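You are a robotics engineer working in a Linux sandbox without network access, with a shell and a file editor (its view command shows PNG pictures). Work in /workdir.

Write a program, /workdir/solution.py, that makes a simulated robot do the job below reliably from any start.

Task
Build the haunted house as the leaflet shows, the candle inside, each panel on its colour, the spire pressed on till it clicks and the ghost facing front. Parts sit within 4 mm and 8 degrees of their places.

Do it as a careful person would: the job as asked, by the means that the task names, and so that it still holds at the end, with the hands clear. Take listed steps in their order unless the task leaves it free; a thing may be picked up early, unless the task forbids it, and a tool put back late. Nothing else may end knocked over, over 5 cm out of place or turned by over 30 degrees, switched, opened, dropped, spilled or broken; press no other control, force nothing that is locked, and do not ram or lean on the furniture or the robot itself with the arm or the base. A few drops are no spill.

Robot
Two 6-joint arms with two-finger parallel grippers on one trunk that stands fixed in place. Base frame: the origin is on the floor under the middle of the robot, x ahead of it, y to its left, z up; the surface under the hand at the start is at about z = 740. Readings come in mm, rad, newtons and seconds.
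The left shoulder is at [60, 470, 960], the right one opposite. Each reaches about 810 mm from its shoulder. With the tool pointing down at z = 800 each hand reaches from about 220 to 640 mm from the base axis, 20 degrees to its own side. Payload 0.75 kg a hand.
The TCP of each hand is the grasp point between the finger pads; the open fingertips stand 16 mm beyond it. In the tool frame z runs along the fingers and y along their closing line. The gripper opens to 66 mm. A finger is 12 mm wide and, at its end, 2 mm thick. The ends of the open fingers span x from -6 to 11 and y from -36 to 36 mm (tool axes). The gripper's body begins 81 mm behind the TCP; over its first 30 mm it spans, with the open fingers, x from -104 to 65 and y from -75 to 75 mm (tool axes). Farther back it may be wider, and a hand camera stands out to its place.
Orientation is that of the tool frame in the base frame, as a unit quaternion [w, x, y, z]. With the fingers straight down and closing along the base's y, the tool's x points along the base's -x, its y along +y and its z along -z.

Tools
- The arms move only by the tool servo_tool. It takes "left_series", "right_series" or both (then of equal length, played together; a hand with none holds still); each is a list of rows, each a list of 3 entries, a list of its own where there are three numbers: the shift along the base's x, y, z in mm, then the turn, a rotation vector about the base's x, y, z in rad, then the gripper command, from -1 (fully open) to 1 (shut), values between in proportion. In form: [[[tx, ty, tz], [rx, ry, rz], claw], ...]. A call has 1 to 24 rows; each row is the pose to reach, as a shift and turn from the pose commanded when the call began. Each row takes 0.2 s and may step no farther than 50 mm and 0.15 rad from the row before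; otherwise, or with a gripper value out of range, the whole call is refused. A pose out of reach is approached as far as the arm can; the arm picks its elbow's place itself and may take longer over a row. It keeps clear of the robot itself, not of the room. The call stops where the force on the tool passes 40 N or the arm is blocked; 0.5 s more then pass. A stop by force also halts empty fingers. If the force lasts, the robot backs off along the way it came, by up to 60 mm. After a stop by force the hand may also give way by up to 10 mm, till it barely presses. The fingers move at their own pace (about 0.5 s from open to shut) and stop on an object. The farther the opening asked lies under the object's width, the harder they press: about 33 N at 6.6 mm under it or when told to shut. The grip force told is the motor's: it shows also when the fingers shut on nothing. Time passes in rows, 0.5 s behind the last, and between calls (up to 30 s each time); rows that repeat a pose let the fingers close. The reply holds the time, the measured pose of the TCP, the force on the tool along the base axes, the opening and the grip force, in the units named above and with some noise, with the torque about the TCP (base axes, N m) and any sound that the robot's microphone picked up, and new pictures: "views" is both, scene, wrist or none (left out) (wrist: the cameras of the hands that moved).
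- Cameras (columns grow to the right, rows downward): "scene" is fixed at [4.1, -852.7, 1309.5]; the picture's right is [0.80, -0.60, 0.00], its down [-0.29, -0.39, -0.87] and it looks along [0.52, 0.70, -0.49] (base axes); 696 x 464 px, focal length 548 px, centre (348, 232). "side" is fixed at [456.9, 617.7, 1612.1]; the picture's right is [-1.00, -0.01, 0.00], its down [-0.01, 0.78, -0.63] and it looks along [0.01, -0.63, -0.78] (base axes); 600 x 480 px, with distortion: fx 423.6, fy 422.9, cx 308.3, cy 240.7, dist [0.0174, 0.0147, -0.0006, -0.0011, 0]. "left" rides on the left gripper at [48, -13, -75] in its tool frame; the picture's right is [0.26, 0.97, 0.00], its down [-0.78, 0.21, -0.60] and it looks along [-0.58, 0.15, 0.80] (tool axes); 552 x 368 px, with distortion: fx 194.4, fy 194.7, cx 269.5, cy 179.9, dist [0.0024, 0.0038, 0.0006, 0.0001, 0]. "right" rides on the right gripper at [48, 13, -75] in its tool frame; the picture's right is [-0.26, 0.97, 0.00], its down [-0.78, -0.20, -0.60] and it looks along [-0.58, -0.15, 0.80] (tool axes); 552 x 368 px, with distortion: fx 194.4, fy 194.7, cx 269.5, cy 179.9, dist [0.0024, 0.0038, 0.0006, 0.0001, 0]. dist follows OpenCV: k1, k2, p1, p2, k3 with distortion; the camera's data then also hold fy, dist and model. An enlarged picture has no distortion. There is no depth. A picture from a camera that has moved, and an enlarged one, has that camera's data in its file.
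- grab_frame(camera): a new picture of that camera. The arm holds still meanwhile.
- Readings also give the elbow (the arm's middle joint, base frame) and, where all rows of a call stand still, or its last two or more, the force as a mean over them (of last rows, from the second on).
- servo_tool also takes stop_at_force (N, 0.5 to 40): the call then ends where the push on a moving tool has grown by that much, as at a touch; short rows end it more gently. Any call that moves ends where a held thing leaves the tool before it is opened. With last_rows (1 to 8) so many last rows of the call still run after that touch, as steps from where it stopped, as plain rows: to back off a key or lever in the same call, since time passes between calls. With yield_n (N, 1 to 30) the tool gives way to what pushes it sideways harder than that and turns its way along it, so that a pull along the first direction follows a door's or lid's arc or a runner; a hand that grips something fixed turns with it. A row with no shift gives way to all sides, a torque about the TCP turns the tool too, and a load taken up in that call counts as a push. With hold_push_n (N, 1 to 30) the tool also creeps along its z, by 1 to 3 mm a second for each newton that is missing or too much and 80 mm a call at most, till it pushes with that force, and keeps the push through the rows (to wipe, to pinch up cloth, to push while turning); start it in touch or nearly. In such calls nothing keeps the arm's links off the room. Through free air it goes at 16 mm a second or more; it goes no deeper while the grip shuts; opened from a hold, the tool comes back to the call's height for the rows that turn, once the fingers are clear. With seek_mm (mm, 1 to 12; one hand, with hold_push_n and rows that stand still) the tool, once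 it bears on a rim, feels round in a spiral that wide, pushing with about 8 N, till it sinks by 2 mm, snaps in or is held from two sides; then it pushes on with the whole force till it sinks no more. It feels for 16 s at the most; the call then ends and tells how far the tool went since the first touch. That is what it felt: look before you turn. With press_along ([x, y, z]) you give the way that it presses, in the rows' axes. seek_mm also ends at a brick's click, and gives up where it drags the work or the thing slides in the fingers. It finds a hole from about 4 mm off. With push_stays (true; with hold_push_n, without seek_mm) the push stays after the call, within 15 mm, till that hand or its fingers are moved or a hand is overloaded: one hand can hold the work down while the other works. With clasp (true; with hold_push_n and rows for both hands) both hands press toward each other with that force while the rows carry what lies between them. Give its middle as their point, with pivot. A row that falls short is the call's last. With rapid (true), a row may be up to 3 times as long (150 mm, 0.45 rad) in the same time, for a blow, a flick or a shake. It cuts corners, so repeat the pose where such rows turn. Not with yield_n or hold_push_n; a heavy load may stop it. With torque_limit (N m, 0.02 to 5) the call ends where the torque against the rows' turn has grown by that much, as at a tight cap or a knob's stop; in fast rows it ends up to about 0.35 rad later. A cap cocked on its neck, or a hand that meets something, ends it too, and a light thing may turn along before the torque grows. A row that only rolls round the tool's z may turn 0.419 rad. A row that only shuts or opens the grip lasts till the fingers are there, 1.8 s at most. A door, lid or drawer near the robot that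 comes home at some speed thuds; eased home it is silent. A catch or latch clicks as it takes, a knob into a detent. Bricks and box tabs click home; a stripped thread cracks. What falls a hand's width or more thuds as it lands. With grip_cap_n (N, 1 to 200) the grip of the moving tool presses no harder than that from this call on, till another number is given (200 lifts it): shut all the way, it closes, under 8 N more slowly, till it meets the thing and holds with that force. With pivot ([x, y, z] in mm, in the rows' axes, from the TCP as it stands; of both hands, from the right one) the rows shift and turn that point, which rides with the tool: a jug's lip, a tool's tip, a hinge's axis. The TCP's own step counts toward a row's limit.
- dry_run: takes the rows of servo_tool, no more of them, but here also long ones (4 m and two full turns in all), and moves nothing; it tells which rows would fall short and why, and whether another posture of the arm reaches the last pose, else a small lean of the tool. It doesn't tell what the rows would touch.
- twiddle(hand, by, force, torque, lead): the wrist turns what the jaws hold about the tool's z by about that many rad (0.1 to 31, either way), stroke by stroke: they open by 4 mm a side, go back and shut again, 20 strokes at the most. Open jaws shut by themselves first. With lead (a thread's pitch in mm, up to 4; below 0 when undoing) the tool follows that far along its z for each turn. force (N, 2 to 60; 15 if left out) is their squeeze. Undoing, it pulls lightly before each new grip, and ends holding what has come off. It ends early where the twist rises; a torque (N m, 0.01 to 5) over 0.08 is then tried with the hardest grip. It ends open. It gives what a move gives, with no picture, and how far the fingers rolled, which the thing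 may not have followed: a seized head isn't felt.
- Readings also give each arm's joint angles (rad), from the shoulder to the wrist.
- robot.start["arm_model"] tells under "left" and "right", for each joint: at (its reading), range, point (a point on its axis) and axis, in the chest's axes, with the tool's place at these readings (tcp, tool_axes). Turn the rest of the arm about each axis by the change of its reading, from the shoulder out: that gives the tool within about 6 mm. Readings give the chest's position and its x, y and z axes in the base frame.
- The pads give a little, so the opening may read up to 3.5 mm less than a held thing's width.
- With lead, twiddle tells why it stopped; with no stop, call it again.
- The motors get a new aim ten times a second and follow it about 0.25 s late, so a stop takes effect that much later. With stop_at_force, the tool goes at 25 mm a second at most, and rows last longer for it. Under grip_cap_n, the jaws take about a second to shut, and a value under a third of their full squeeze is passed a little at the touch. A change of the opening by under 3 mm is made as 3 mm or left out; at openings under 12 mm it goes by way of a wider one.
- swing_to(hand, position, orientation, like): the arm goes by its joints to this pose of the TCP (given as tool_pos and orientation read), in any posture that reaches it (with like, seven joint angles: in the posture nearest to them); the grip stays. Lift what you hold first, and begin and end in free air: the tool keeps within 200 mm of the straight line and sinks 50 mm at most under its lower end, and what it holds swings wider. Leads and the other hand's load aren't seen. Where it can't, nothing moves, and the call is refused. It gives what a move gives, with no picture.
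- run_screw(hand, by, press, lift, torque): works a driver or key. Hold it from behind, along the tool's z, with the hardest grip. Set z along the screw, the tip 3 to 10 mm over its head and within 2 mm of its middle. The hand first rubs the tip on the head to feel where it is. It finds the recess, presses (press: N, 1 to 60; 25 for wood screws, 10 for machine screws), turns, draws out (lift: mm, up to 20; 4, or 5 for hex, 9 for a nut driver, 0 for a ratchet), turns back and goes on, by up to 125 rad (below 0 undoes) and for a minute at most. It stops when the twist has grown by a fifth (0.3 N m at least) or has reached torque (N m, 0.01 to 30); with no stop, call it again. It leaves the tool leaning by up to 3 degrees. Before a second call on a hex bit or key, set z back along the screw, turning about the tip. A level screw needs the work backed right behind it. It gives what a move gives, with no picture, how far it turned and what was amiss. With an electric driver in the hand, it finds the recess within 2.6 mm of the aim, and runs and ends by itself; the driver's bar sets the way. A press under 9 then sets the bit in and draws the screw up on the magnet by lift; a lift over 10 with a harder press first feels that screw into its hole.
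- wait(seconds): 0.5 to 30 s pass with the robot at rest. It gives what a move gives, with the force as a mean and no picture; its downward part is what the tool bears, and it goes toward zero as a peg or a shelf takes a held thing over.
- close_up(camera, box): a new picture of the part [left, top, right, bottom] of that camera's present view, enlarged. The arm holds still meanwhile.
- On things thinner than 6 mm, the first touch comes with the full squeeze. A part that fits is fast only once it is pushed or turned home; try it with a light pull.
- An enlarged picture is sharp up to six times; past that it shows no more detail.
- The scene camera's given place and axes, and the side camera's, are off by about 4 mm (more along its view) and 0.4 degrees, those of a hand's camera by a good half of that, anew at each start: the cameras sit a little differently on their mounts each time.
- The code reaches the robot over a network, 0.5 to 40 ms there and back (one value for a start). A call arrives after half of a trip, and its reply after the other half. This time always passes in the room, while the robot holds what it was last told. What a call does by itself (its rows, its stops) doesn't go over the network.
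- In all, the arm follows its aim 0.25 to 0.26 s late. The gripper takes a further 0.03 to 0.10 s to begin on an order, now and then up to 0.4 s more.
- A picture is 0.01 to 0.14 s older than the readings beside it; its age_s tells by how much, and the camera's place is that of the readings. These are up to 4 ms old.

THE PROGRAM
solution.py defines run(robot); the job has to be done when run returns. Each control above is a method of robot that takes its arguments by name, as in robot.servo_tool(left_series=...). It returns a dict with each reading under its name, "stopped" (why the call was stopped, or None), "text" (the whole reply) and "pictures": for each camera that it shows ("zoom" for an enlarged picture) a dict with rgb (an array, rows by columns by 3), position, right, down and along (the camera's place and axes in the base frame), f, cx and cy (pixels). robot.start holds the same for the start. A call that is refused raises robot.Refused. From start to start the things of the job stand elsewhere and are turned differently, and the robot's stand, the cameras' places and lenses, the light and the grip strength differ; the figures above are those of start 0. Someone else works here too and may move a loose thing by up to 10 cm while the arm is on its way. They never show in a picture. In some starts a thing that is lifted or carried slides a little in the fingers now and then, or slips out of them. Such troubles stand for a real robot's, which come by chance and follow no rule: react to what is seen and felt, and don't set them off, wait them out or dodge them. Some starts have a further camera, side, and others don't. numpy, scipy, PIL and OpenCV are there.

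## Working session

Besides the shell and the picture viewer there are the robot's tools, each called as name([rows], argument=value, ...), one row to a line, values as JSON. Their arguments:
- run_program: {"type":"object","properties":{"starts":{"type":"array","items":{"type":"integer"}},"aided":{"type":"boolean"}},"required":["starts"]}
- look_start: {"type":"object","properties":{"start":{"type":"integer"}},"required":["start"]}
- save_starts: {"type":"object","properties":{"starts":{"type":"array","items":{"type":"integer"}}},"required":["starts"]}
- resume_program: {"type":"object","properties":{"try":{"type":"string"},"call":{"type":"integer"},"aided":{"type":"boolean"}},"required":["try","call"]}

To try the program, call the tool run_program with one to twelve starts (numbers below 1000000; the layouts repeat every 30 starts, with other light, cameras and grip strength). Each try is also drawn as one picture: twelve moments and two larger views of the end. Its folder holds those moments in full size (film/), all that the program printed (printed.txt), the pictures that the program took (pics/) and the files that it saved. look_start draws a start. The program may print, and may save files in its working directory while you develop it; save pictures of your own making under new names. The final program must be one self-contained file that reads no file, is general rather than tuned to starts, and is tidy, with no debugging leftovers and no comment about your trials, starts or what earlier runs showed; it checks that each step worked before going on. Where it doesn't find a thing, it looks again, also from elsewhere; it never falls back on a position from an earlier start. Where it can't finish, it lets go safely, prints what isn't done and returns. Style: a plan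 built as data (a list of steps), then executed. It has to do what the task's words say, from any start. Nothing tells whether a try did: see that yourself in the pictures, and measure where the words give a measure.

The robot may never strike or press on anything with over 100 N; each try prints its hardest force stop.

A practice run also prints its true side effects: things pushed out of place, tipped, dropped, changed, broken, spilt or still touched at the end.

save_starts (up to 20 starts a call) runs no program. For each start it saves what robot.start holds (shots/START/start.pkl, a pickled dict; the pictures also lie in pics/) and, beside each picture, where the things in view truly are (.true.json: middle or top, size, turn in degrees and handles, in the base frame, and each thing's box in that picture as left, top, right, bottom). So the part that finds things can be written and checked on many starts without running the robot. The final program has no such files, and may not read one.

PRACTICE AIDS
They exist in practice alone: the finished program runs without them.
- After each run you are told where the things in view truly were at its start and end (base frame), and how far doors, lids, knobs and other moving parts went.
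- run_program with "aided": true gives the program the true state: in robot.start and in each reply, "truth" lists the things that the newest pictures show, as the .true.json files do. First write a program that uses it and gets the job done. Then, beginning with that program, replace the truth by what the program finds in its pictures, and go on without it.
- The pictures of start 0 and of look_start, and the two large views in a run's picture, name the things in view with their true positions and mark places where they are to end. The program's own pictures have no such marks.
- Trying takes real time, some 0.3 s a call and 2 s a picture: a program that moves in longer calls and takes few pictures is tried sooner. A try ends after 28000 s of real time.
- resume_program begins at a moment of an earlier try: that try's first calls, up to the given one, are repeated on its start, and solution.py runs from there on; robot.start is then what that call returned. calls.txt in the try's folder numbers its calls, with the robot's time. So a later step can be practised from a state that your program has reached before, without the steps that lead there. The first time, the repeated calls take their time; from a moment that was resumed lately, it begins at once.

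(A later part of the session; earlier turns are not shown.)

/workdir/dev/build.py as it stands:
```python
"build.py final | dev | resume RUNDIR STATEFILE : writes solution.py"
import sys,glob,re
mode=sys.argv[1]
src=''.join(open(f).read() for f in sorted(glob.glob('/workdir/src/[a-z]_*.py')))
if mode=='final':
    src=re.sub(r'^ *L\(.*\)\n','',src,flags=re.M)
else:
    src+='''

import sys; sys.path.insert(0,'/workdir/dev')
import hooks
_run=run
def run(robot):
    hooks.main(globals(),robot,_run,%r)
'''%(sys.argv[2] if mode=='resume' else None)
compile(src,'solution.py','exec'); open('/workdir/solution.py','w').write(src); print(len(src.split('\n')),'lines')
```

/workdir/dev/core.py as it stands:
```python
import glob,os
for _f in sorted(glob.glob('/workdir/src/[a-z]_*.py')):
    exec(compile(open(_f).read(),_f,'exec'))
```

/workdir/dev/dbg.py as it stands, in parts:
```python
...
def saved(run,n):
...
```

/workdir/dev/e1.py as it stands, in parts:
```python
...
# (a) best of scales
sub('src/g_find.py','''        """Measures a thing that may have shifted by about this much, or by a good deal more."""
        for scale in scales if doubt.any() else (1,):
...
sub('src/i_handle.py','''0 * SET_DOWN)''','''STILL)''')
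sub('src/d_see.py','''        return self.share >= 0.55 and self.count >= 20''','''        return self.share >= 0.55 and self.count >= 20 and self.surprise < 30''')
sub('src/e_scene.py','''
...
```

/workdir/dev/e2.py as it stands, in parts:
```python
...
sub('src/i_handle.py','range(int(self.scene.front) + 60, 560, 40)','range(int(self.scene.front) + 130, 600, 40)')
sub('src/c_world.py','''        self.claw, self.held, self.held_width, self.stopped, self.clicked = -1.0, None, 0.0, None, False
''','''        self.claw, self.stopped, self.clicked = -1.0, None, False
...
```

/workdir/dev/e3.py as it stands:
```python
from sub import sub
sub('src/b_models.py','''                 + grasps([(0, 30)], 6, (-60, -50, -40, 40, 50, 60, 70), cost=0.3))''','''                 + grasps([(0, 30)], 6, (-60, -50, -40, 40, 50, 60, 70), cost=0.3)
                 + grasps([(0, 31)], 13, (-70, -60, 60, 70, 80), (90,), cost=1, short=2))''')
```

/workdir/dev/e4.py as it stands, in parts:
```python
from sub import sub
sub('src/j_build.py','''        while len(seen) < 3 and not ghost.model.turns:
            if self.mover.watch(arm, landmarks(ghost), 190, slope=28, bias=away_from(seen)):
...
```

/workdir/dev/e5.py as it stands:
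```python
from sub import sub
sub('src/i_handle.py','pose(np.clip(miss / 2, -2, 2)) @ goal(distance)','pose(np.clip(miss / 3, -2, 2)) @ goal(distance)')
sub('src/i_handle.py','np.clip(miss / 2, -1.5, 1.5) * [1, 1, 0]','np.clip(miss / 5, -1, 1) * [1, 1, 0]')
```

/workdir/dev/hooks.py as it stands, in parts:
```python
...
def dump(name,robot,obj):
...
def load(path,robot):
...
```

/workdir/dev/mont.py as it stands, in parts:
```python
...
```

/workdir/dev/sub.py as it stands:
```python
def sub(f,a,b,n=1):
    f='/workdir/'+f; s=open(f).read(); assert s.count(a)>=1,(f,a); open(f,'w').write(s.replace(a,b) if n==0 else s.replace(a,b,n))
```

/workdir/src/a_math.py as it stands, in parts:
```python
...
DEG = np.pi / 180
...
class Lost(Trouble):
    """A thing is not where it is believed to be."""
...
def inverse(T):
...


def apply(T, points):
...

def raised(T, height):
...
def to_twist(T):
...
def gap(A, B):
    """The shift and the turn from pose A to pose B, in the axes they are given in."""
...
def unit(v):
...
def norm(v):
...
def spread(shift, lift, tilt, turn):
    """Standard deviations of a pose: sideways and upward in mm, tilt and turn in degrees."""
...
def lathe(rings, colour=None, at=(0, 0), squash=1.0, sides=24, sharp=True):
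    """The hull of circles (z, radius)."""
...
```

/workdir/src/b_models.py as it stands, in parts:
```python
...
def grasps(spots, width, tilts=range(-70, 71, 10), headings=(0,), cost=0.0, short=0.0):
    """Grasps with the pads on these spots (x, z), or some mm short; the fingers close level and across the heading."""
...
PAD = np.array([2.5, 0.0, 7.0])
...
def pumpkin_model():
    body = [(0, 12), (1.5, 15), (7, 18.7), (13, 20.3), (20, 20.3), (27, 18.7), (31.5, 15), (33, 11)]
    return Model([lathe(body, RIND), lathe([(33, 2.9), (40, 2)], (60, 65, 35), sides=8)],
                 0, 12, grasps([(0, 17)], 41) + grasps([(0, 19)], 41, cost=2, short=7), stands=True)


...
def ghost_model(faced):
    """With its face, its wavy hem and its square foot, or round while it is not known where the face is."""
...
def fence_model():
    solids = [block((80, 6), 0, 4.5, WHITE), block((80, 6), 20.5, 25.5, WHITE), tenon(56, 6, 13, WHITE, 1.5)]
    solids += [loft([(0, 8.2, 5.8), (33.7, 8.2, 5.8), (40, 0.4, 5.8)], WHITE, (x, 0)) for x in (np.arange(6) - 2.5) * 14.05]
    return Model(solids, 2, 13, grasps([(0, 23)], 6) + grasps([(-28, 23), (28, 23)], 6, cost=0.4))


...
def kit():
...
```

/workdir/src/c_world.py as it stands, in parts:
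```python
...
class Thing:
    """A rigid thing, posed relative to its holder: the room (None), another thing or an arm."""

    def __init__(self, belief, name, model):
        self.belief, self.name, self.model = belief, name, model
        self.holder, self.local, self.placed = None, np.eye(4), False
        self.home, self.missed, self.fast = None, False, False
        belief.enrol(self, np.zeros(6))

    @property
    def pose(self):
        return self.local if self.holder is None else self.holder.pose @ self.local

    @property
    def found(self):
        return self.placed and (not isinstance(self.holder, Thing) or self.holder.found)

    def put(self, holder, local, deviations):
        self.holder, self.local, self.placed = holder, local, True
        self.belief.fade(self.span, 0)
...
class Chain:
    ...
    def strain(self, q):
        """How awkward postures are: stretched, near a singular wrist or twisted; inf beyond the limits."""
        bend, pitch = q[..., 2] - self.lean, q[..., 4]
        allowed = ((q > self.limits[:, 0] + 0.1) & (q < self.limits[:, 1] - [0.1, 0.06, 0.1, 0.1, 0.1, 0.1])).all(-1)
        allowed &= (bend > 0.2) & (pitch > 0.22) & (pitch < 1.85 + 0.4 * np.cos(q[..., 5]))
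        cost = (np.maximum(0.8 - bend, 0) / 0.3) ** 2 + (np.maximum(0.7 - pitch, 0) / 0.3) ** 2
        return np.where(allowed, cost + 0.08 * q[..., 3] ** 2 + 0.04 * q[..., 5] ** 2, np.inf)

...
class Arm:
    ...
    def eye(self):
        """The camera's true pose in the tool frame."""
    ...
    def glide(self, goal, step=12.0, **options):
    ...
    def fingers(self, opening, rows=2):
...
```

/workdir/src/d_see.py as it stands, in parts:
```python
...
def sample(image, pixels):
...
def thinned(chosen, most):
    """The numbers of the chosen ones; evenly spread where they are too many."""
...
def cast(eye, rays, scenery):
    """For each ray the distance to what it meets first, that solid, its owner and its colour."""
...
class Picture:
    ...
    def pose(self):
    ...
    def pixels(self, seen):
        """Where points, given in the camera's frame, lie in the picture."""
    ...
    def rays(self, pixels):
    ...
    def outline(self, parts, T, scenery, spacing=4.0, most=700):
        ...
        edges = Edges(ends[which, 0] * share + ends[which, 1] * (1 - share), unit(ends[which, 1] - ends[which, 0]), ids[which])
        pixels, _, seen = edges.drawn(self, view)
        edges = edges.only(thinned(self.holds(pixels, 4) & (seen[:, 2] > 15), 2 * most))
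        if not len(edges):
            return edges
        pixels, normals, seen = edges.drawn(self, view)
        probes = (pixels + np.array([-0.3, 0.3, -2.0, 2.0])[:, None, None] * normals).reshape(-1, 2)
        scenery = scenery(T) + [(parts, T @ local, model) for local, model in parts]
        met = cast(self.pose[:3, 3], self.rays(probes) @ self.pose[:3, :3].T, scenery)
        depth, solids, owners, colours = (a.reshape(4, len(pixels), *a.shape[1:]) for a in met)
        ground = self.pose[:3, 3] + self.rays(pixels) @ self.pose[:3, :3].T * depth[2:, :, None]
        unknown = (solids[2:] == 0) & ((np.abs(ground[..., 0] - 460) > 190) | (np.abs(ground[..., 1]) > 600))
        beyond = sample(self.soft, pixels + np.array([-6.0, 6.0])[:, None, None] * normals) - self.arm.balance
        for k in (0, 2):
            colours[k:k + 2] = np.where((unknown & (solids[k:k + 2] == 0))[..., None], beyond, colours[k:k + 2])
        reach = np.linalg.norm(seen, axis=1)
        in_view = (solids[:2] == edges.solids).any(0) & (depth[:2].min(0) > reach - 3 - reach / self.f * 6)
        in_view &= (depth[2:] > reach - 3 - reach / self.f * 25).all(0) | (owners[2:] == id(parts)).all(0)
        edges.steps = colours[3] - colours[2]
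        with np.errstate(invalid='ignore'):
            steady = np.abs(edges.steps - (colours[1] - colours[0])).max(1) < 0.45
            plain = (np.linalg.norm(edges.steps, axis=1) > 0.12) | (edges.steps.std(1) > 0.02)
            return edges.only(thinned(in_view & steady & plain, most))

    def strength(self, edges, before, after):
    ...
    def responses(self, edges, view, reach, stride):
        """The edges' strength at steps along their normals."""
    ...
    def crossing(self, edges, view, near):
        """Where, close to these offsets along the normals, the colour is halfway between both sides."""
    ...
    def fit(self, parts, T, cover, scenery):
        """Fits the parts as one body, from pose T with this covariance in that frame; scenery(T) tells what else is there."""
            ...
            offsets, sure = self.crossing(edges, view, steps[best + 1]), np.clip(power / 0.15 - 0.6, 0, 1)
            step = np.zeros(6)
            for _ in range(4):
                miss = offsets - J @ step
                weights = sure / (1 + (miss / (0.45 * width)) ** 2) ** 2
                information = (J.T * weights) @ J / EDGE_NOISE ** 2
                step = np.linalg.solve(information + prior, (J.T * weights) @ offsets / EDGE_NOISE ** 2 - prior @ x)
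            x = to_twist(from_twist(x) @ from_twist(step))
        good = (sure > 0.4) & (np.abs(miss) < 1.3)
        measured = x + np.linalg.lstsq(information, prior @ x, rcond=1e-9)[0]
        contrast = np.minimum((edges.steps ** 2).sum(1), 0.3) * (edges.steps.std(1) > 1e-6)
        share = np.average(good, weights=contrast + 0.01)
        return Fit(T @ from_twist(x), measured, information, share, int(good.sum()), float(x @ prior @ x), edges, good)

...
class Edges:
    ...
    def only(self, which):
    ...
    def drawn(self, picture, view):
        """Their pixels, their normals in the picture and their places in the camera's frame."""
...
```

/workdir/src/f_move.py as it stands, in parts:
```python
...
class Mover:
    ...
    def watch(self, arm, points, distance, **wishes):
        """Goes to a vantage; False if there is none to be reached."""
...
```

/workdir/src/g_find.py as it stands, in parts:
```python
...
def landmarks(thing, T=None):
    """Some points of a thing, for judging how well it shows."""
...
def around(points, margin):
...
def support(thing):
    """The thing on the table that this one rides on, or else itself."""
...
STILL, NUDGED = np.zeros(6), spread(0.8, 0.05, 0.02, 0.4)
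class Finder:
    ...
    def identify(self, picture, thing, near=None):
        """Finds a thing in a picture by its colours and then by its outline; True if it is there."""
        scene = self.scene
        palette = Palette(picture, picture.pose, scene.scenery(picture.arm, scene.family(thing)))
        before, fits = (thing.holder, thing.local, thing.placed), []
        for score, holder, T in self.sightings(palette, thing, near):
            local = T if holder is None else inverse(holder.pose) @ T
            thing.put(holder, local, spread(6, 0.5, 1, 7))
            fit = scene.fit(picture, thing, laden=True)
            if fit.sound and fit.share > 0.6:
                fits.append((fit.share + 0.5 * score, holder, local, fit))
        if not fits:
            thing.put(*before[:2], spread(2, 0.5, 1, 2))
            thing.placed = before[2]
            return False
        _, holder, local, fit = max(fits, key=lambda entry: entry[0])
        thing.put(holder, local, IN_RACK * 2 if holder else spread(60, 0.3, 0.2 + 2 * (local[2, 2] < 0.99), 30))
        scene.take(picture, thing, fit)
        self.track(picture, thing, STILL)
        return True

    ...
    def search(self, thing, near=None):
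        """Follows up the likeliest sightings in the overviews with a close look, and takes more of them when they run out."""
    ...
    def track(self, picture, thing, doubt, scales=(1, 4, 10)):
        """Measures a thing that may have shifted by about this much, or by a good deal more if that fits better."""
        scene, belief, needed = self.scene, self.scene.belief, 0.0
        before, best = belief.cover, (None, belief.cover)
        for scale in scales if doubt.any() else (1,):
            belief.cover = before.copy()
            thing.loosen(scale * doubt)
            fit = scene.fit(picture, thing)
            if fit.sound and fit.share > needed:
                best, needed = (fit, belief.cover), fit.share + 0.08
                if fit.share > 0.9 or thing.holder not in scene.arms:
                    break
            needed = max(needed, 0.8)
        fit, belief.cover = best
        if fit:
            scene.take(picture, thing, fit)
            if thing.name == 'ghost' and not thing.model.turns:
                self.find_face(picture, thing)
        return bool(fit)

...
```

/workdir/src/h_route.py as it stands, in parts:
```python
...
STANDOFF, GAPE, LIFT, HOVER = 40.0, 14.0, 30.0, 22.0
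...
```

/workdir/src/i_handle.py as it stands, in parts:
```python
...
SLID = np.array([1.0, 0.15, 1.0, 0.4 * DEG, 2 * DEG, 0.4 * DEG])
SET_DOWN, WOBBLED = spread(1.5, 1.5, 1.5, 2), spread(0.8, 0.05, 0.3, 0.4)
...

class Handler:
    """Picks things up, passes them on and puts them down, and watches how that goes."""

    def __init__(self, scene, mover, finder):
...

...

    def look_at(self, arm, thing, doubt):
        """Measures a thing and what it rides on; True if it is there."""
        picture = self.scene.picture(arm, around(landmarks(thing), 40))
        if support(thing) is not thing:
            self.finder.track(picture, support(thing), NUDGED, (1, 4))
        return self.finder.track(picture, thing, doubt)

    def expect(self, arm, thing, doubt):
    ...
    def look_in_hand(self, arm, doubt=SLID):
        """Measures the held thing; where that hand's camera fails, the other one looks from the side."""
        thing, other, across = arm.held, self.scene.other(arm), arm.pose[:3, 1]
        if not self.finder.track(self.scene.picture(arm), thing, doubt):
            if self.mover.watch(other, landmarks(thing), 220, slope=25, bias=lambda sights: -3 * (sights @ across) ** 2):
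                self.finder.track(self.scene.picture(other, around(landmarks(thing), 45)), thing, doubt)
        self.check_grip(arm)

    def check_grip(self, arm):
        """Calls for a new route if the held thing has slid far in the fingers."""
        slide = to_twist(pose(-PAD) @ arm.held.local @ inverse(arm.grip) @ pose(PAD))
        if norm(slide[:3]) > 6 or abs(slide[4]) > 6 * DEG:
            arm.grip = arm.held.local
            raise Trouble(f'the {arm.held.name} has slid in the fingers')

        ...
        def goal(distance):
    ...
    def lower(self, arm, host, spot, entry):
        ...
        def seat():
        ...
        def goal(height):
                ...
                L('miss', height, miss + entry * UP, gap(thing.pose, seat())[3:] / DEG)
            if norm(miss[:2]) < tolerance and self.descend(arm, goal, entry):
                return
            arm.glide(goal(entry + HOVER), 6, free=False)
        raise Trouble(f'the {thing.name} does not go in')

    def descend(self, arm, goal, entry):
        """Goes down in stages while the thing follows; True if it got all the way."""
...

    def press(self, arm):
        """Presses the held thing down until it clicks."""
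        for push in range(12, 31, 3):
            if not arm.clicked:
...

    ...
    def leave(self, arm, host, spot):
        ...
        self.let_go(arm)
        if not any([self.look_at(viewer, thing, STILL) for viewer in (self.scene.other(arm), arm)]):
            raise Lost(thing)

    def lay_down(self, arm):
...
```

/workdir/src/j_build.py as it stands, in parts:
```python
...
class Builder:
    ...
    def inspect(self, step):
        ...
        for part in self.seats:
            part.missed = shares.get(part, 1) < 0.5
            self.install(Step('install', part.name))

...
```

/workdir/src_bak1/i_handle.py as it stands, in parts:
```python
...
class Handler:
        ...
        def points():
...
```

```bash
cd /workdir && python dev/mont.py /tmp/m.png 3 600 runs/026_start111/fit/{035,166,169,188}.jpg runs/026_start117/fit/070.jpg runs/026_start124/fit/{212,213}.jpg runs/026_start117/fit/{082,083}.jpg; sed -n '/ 612 /,/ 647 /p' runs/026_start117/log.txt | head -3; awk '$1>=600 && $1<=647' runs/026_start117/log.txt | cut -c1-130 | grep -v 'base sh'
```

```text
 603   p89 l panel rack sh 1.00 n 123 su 1 [ 0.6  0.4  0.5 -0.  -0.   0. ]
 603   p89 l yellow panel sh 0.98 n 50 su 1 [-0.3 -0.   0.   0.1 -2.4 -0. ]
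 605   p90 l panel rack sh 0.93 n 101 su 0 [ 0.   0.5  0.1  0.  -0.  -0. ]
 605   p90 l yellow panel sh 0.94 n 56 su 0 [-0.1 -0.3  0.1  0.8  0.   0.1]
 608   p91 l panel rack sh 0.95 n 95 su 0 [ 0.2  0.1  0.1 -0.  -0.  -0. ]
 608   p91 l yellow panel sh 0.97 n 55 su 0 [-0.1 -0.1  0.1 -0.1 -0.  -0. ]
 611 reach miss [0.  1.1 0.2] [-0.  -0.1  0.1]
 613 grip 2.9 [ 0.   0.   0.2 -0.  -0.  -0. ]
 617 lifted [-0.5 -0.3 30.2] [-0.8 -0.9 -3.2]
 618   p92 l yellow panel sh 0.98 n 47 su 0 [-0.6 -0.1  0.1 -0.1  0.5  0. ]
 640   p93 r post 1 sh 0.83 n 75 su 0 [ 0.   0.  -0.   0.1  0.  -0.1]
 640   p93 r post 3 sh 0.89 n 79 su 0 [-0.2  0.1 -0.1  0.   0.  -0.1]
 640   p93 r yellow panel sh 0.99 n 146 su 1 [ 0.1 -0.7  0.1 -0.5 -0.4  0.1]
 641   p94 l post 1 sh 0.00 n 0 su 0 [0. 0. 0. 0. 0. 0.]
 641   p94 l post 3 sh 0.79 n 17 su 0 [-0.1  0.1 -0.  -0.  -0.  -0. ]
 641   p94 l yellow panel sh 0.94 n 31 su 0 [ 0.1 -0.1  0.1  0.   0.1 -0. ]
 642 miss 16 [  0.4   1.5 -16.3] [ 0.2 -0.1  0. ]
 644   p95 r post 1 sh 0.85 n 76 su 0 [-0.  0. -0.  0.  0.  0.]
 644   p95 r post 3 sh 0.94 n 70 su 0 [-0.1  0.1 -0.1  0.   0.  -0.1]
 644   p95 r yellow panel sh 0.96 n 150 su 0 [ 0.1 -0.2  0.1 -0.  -0.1  0.2]
 645   p96 l post 1 sh 0.00 n 0 su 0 [0. 0. 0. 0. 0. 0.]
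 645   p96 l post 3 sh 0.75 n 16 su 0 [-0.   0.1 -0.  -0.  -0.  -0. ]
 645   p96 l yellow panel sh 0.94 n 31 su 0 [ 0.1  0.1  0.  -0.   0.  -0. ]
 645 miss 10 [ -0.7  -0.  -10.5] [ 0.3  0.2 -0. ]
 647 miss 6 [ 0.2  0.5 -6. ] [-0.1  0.1 -0.3]
```

View /tmp/m.png

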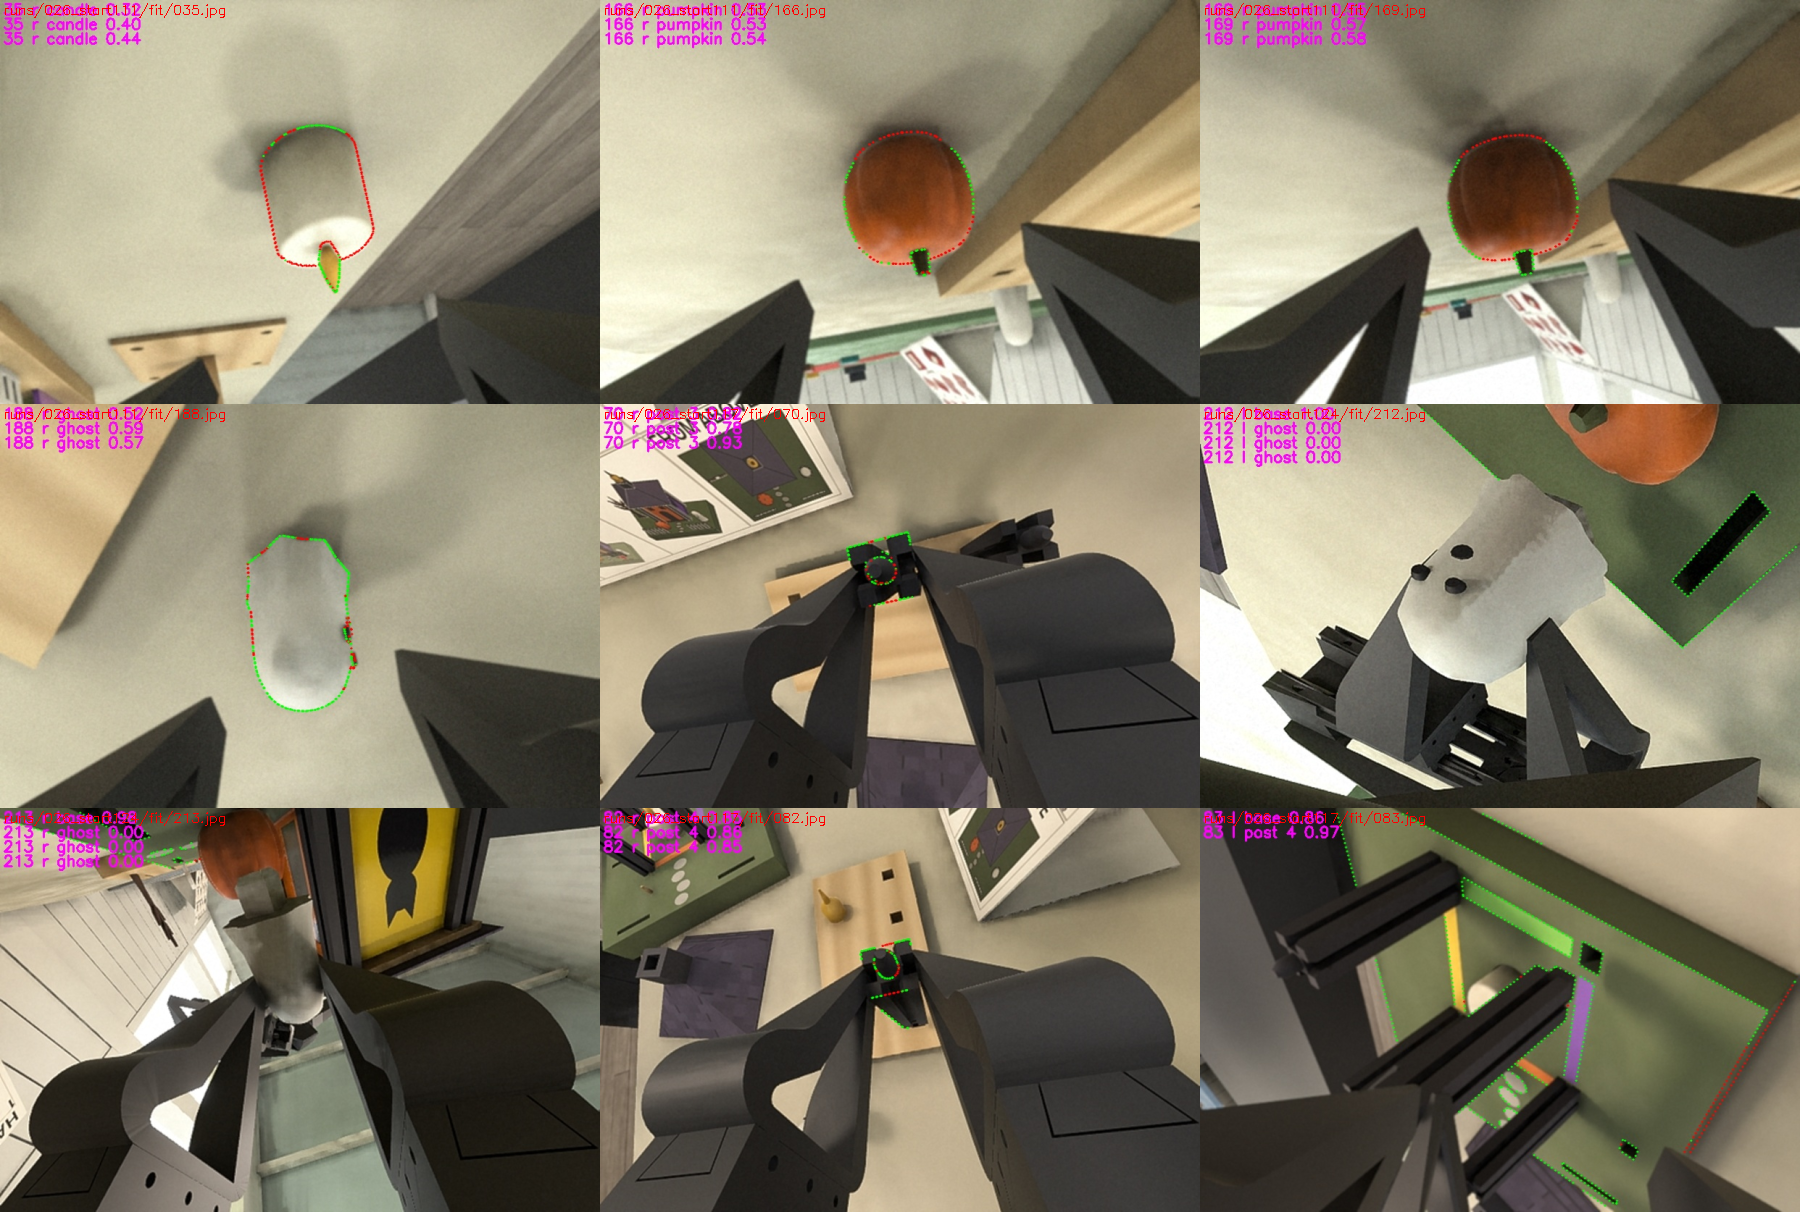

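```bash
cd /workdir && cp -r src src_bak5 && cd dev && cat > t67.py <<'E'
"refit all in-hand pictures; dump results"
from dbg import *
import re,sys
K=kit(); FG=ghost_model(True); out={}
for run in sorted(glob.glob('/workdir/runs/026_start1[01][1258]')+glob.glob('/workdir/runs/026_start124')):
    run=run.split('/')[-1]; seen=set()
    for l in open('/workdir/runs/'+run+'/log.txt'):
        f=re.search(r' p(\d+) . (.*?) sh ([\d.]+) n (\d+)',l)
        if f and (f[1],f[2]) not in seen and 'rack' not in f[2] and f[2]!='base' and int(f[1])>30:
            seen.add((f[1],f[2])); name=f[2]
            d=pickle.load(open('/workdir/runs/%s/fit/%03d.pkl'%(run,int(f[1])),'rb'))
            if name not in d['things']: continue
            T0=d['things'][name]; m=K[name]
            if min(norm(apply(H,PAD)-apply(T0,m.middle)) for H,o,q in d['hands'].values())>m.radius+8 or int(f[1])%2==0 and name!='ghost' and 'panel' in name: continue
            p=saved(run,int(f[1])); others=[(None,T,K[k]) for k,T in d['things'].items() if k!=name]+p.hands
            g=p.fit([(np.eye(4),m)],T0,np.diag(spread(1.2,1.2,1.2,1.2)**2),lambda T:others)
            out[run[-3:],int(f[1]),name]=(g.share,g.count,apply(g.pose,m.middle)-apply(T0,m.middle),gap(T0,g.pose)[3:]*57)
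pickle.dump(out,open(sys.argv[1],'wb')); print(len(out))
E
time python t67.py /tmp/old.pkl
python - <<'E'
from sub import sub
sub('src/d_see.py','''        met = cast(self.pose[:3, 3], self.rays(probes) @ self.pose[:3, :3].T, scenery)
        depth, solids, owners, colours = (a.reshape(4, len(pixels), *a.shape[1:]) for a in met)
        ground = self.pose[:3, 3] + self.rays(pixels) @ self.pose[:3, :3].T * depth[2:, :, None]
        unknown = (solids[2:] == 0) & ((np.abs(ground[..., 0] - 460) > 190) | (np.abs(ground[..., 1]) > 600))
        beyond = sample(self.soft, pixels + np.array([-6.0, 6.0])[:, None, None] * normals) - self.arm.balance
        for k in (0, 2):
            colours[k:k + 2] = np.where((unknown & (solids[k:k + 2] == 0))[..., None], beyond, colours[k:k + 2])
''','''        met = cast(self.pose[:3, 3], self.rays(probes) @ self.pose[:3, :3].T, scenery)
        depth, solids, owners, colours = (a.reshape(4, len(pixels), *a.shape[1:]) for a in met)
        ground = self.pose[:3, 3] + self.rays(pixels) @ self.pose[:3, :3].T * depth[..., None]
        unknown = np.isnan(colours[..., 0]) | (solids == 0) & ((np.abs(ground[..., 0] - 460) > 190) | (np.abs(ground[..., 1]) > 600))
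        colours[unknown] = sample(self.soft, pixels + np.array([-6.0, 6, -6, 6])[:, None, None] * normals)[unknown] - self.arm.balance
''')
sub('src/d_see.py','''        with np.errstate(invalid='ignore'):
            steady = np.abs(edges.steps - (colours[1] - colours[0])).max(1) < 0.45
            plain = (np.linalg.norm(edges.steps, axis=1) > 0.12) | (edges.steps.std(1) > 0.02)
            return edges.only(thinned(in_view & steady & plain, most))
''','''        steady = np.abs(edges.steps - (colours[1] - colours[0])).max(1) < 0.45
        plain = (np.linalg.norm(edges.steps, axis=1) > 0.12) | (edges.steps.std(1) > 0.02)
        return edges.only(thinned(in_view & steady & plain, most))
''')
E
python t67.py /tmp/new.pkl
cat > t68.py <<'E'
import pickle,numpy as np,collections,sys
np.set_printoptions(precision=1,suppress=True)
a,b=(pickle.load(open(f,'rb')) for f in sys.argv[1:3]); D=collections.defaultdict(list)
for k in a: D[k[2].strip(' 1234').split()[-1]].append((k,a[k],b[k]))
for n,v in D.items():
    ok=lambda e:e[0]>=.55 and e[1]>=20
    both=[(x,y) for k,x,y in v if ok(x) and ok(y)]
    print(n,len(v),'sound',sum(ok(x) for k,x,y in v),sum(ok(y) for k,x,y in v),'share %.2f %.2f count %d %d'%(*np.mean([(x[0],y[0],x[1],y[1]) for x,y in both],0),),
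      'shift rms %.2f %.2f turn %.2f %.2f'%tuple(np.sqrt(np.mean([((x[2]**2).sum(),(y[2]**2).sum(),(x[3]**2).sum(),(y[3]**2).sum()) for x,y in both],0))),
      'lost',[k[:2] for k,x,y in v if ok(x) and not ok(y)])
E
python t68.py /tmp/old.pkl /tmp/new.pkl
```

```text
1022
1022
candle 65 sound 65 65 share 0.91 0.90 count 66 74 shift rms 1.02 1.08 turn 0.37 0.39 lost []
pumpkin 71 sound 69 69 share 0.84 0.82 count 60 68 shift rms 1.00 1.06 turn 0.50 0.54 lost []
post 244 sound 238 238 share 0.93 0.92 count 73 74 shift rms 0.56 0.56 turn 0.34 0.35 lost []
panel 104 sound 103 104 share 0.93 0.93 count 71 72 shift rms 0.81 0.81 turn 0.57 0.57 lost []
ceiling 86 sound 62 62 share 0.97 0.96 count 209 212 shift rms 0.60 0.60 turn 0.23 0.23 lost []
roof 88 sound 87 87 share 0.92 0.92 count 179 180 shift rms 1.06 1.07 turn 0.88 0.88 lost []
spire 37 sound 37 37 share 0.96 0.95 count 51 61 shift rms 0.74 0.81 turn 0.49 0.76 lost []
ghost 112 sound 40 93 share 0.91 0.90 count 33 38 shift rms 0.65 0.66 turn 0.31 0.36 lost []
tree 59 sound 58 59 share 0.92 0.90 count 89 92 shift rms 0.84 0.85 turn 0.45 0.45 lost []
fence 156 sound 153 154 share 0.89 0.89 count 106 110 shift rms 0.79 0.80 turn 0.64 0.64 lost []
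real	0m27.031s
user	0m51.284s
sys	0m1.324s
```

```bash
cd /workdir/dev && cat > t69.py <<'E'
"signed edge offsets of the pumpkin by height and view slope"
from dbg import *
import re,sys
K=kit(); m=K['pumpkin']; R=[]; SH=[]
for run in sorted(glob.glob('/workdir/runs/02[56]_*')):
    run=run.split('/')[-1]; seen=set()
    for l in open('/workdir/runs/'+run+'/log.txt'):
        f=re.search(r' p(\d+) . pumpkin sh ([\d.]+) n (\d+)',l)
        if f and f[1] not in seen and int(f[3])>40:
            seen.add(f[1]); p=saved(run,int(f[1])); d=p.d
            if 'pumpkin' not in d['things']: continue
            T0=d['things']['pumpkin']; others=[(None,T,K[k]) for k,T in d['things'].items() if k!='pumpkin']+p.hands
            g=p.fit([(np.eye(4),m)],T0,np.diag(spread(1,.3,.3,.1)**2),lambda T:others)
            if g.edges is None or g.share<.4: continue
            SH.append(g.share)
            view=inverse(p.pose)@g.pose; e=g.edges; px,nm,sn=e.drawn(p,view)
            st,resp=p.responses(e,view,5,.5); k=resp.argmax(1); off=p.crossing(e,view,st[k])
            out=np.sign(((px-p.pixels(apply(view,[0,0,17.])))*nm).sum(1))
            slope=-np.arcsin(unit(apply(g.pose,m.middle)-p.pose[:3,3])@g.pose[:3,2])/DEG
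            ok=resp.max(1)>.2
            R+=[(z,o*s*dd/p.f,slope) for z,o,s,dd in zip(e.points[ok,2],off[ok],out[ok],sn[ok,2])]
R=np.array(R); print(len(R),len(SH),np.mean(SH),np.percentile(SH,[2,10,50]))
for lo,hi in ((0,25),(25,42),(42,60),(60,91)):
    s=R[(R[:,2]>=lo)&(R[:,2]<hi)]
    print(lo,hi,' '.join('%d:%.1f(%d)'%(a,np.median(s[k,1]),k.sum()) for a,b in zip((0,1,4,10,16,23,29,32,34),(1,4,10,16,23,29,32,33.5,41)) for k in [(s[:,0]>=a-.01)&(s[:,0]<b-.01)] if k.sum()>15))
E
python t69.py
```

```text
41861 493 0.8282141491399129 [0.62 0.73 0.84]
0 25 0:-0.1(218) 1:-0.1(979) 4:0.3(530) 10:0.3(467) 16:0.3(381) 23:0.0(386) 29:0.1(458) 32:-0.1(626) 34:-0.2(573)
25 42 1:-0.1(2464) 4:0.1(2126) 10:0.1(1469) 16:0.2(1273) 23:-0.0(1745) 29:0.1(3143) 32:-0.6(941) 34:-0.1(1997)
42 60 1:-0.0(442) 4:-0.0(2056) 10:0.1(1555) 16:0.2(1223) 23:-0.0(2428) 29:0.1(1763) 32:-0.3(852) 34:-0.1(1546)
60 91 4:-0.1(175) 10:-0.1(2341) 16:0.0(1971) 23:-0.1(3444) 29:0.1(109) 32:-0.1(854) 34:0.0(1094)
```

```bash
cd /workdir/dev && python - <<'E'
from sub import sub
sub('src/b_models.py','(31.5, 15), (33, 11)]','(31.5, 15), (32.6, 11)]')
sub('src/b_models.py','lathe([(33, 2.9), (40, 2)]','lathe([(32.6, 2.9), (40, 2)]')
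sub('src/b_models.py','grasps([(-28, 23), (28, 23)], 6, cost=0.4))','grasps([(-28, 23), (28, 23)], 6, cost=0.9))')
sub('src/d_see.py','''        good = (sure > 0.4) & (np.abs(miss) < 1.3)
''','''        good = (sure > 0.4) & (np.abs(miss) < np.maximum(1.3, 0.6 * self.f / edges.drawn(self, view)[2][:, 2]))
''')
sub('src/d_see.py','''    @property
    def sound(self):
        return self.share >= 0.55 and self.count >= 20 and self.surprise < 30''','''    def sound(self, expected=False):
        """Whether it can be trusted; a few edges do for a thing that shows just where it was expected."""
        return self.surprise < 30 and (self.share >= 0.55 and self.count >= 20 or expected and self.share > 0.85 and self.count >= 12)''')
sub('src/g_find.py','if fit.sound and fit.share > 0.6:','if fit.sound() and fit.share > 0.6:')
sub('src/g_find.py','''            if fit.sound and fit.share > needed:
                best, needed = (fit, belief.cover), fit.share + 0.08
                if fit.share > 0.9 or thing.holder not in scene.arms:
                    break
            needed = max(needed, 0.8)
''','''            if fit.sound(expected=scale <= 1) and fit.share > needed:
                best, needed = (fit, belief.cover), fit.share + 0.15
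            needed = max(needed, 0.8)
            if needed > 1:
                break
''')
sub('src/c_world.py','''        cost = (np.maximum(0.8 - bend, 0) / 0.3) ** 2 + (np.maximum(0.7 - pitch, 0) / 0.3) ** 2
''','''        cost = sum((np.maximum(short, 0) / size) ** 2 for short, size in ((0.8 - bend, 0.3), (0.55 - bend, 0.12), (0.7 - pitch, 0.3)))
''')
sub('src/i_handle.py','''    def look_at(self, arm, thing, doubt):
        """Measures a thing and what it rides on; True if it is there."""
        picture = self.scene.picture(arm, around(landmarks(thing), 40))
        if support(thing) is not thing:
            self.finder.track(picture, support(thing), NUDGED, (1, 4))
        return self.finder.track(picture, thing, doubt)
''','''    def look_at(self, arm, thing, doubt, scales=(1, 4, 10)):
        """Measures a thing and what it rides on; True if it is there."""
        picture = self.scene.picture(arm, around(landmarks(thing), 40))
        if support(thing) is not thing:
            self.finder.track(picture, support(thing), NUDGED, (1, 4))
        return self.finder.track(picture, thing, doubt, scales)
''')
sub('src/i_handle.py','''        """Measures the held thing; where that hand's camera fails, the other one looks from the side."""
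        thing, other, across = arm.held, self.scene.other(arm), arm.pose[:3, 1]
        if not self.finder.track(self.scene.picture(arm), thing, doubt):
            if self.mover.watch(other, landmarks(thing), 220, slope=25, bias=lambda sights: -3 * (sights @ across) ** 2):
                self.finder.track(self.scene.picture(other, around(landmarks(thing), 45)), thing, doubt)
        self.check_grip(arm)

    def check_grip(self, arm):
        """Calls for a new route if the held thing has slid far in the fingers."""
        slide = to_twist(pose(-PAD) @ arm.held.local @ inverse(arm.grip) @ pose(PAD))
        if norm(slide[:3]) > 6 or abs(slide[4]) > 6 * DEG:
            arm.grip = arm.held.local
''','''        """Measures the held thing; unless it shows where it was gripped, the other hand looks from the side."""
        thing, other, across = arm.held, self.scene.other(arm), arm.pose[:3, 1]
        if not self.finder.track(self.scene.picture(arm), thing, doubt) or has_slid(arm):
            if self.mover.watch(other, landmarks(thing), 220, slope=25, bias=lambda sights: -3 * (sights @ across) ** 2):
                self.look_at(other, thing, doubt)
        self.check_grip(arm)

    def check_grip(self, arm):
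        """Calls for a new route if the held thing has slid far in the fingers."""
        if has_slid(arm):
            arm.grip = arm.held.local
''')
sub('src/i_handle.py','''class Handler:
''','''def has_slid(arm):
    slide = to_twist(pose(-PAD) @ arm.held.local @ inverse(arm.grip) @ pose(PAD))
    return norm(slide[:3]) > 6 or abs(slide[4]) > 6 * DEG


class Handler:
''')
sub('src/i_handle.py','''            if norm(miss[:2]) < tolerance and self.descend(arm, goal, entry):
                return
            arm.glide(goal(entry + HOVER), 6, free=False)
''','''            if norm(miss[:2]) < tolerance and self.descend(arm, goal, entry) and self.is_down(arm, seat()):
                return
            arm.glide(raised(arm.pose, (goal(entry + HOVER) - arm.pose)[2, 3]), 6, free=False)
''')
sub('src/i_handle.py','''    def press(self, arm):
        """Presses the held thing down until it clicks."""
        for push in range(12, 31, 3):''','''    def is_down(self, arm, seat):
        """Whether the held thing has gone down with the hand, rather than caught and slid in the fingers."""
        thing = arm.held
        self.look_at(self.scene.other(arm), thing, SLID)
        L('is down', gap(seat, thing.pose) * [1, 1, 1, 57, 57, 57])
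        return thing.pose[2, 3] - seat[2, 3] < 4.5 + thing.model.snap and thing.pose[:3, 2] @ seat[:3, 2] > np.cos(6 * DEG)

    def press(self, arm):
        """Presses the held thing down until it clicks."""
        for push in range(12, 28, 3):''')
sub('src/i_handle.py','''        if not any([self.look_at(viewer, thing, STILL) for viewer in (self.scene.other(arm), arm)]):
            raise Lost(thing)
''','''        if not self.look_at(self.scene.other(arm), thing, SET_DOWN, (0, 2, 5)):
            raise Lost(thing)
        self.look_at(arm, thing, STILL)
''')
sub('src/j_build.py','part.missed = shares.get(part, 1) < 0.5','part.missed = shares.get(part, 1) < 0.7')
E
cd .. && grep -n "press_again" -A6 src/i_handle.py | head -12; grep -n 'def spread' -A4 src/a_math.py
```

```text
239:    def press_again(self, thing, hold):
240-        host, spot, hold.arm.clicked = thing.holder, thing.local, False
241-        self.seize(thing, hold)
242-        thing.fast = self.press(hold.arm)
243-        self.leave(hold.arm, host, spot)
244-
245-    def put(self, arm, host, spot, entry):
135:def spread(shift, lift, tilt, turn):
136-    """Standard deviations of a pose: sideways and upward in mm, tilt and turn in degrees."""
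137-    return np.array([shift, shift, lift, tilt * DEG, tilt * DEG, turn * DEG])
138-
139-
```

```bash
cd /workdir && python dev/build.py dev
```

```text
2537 lines
```

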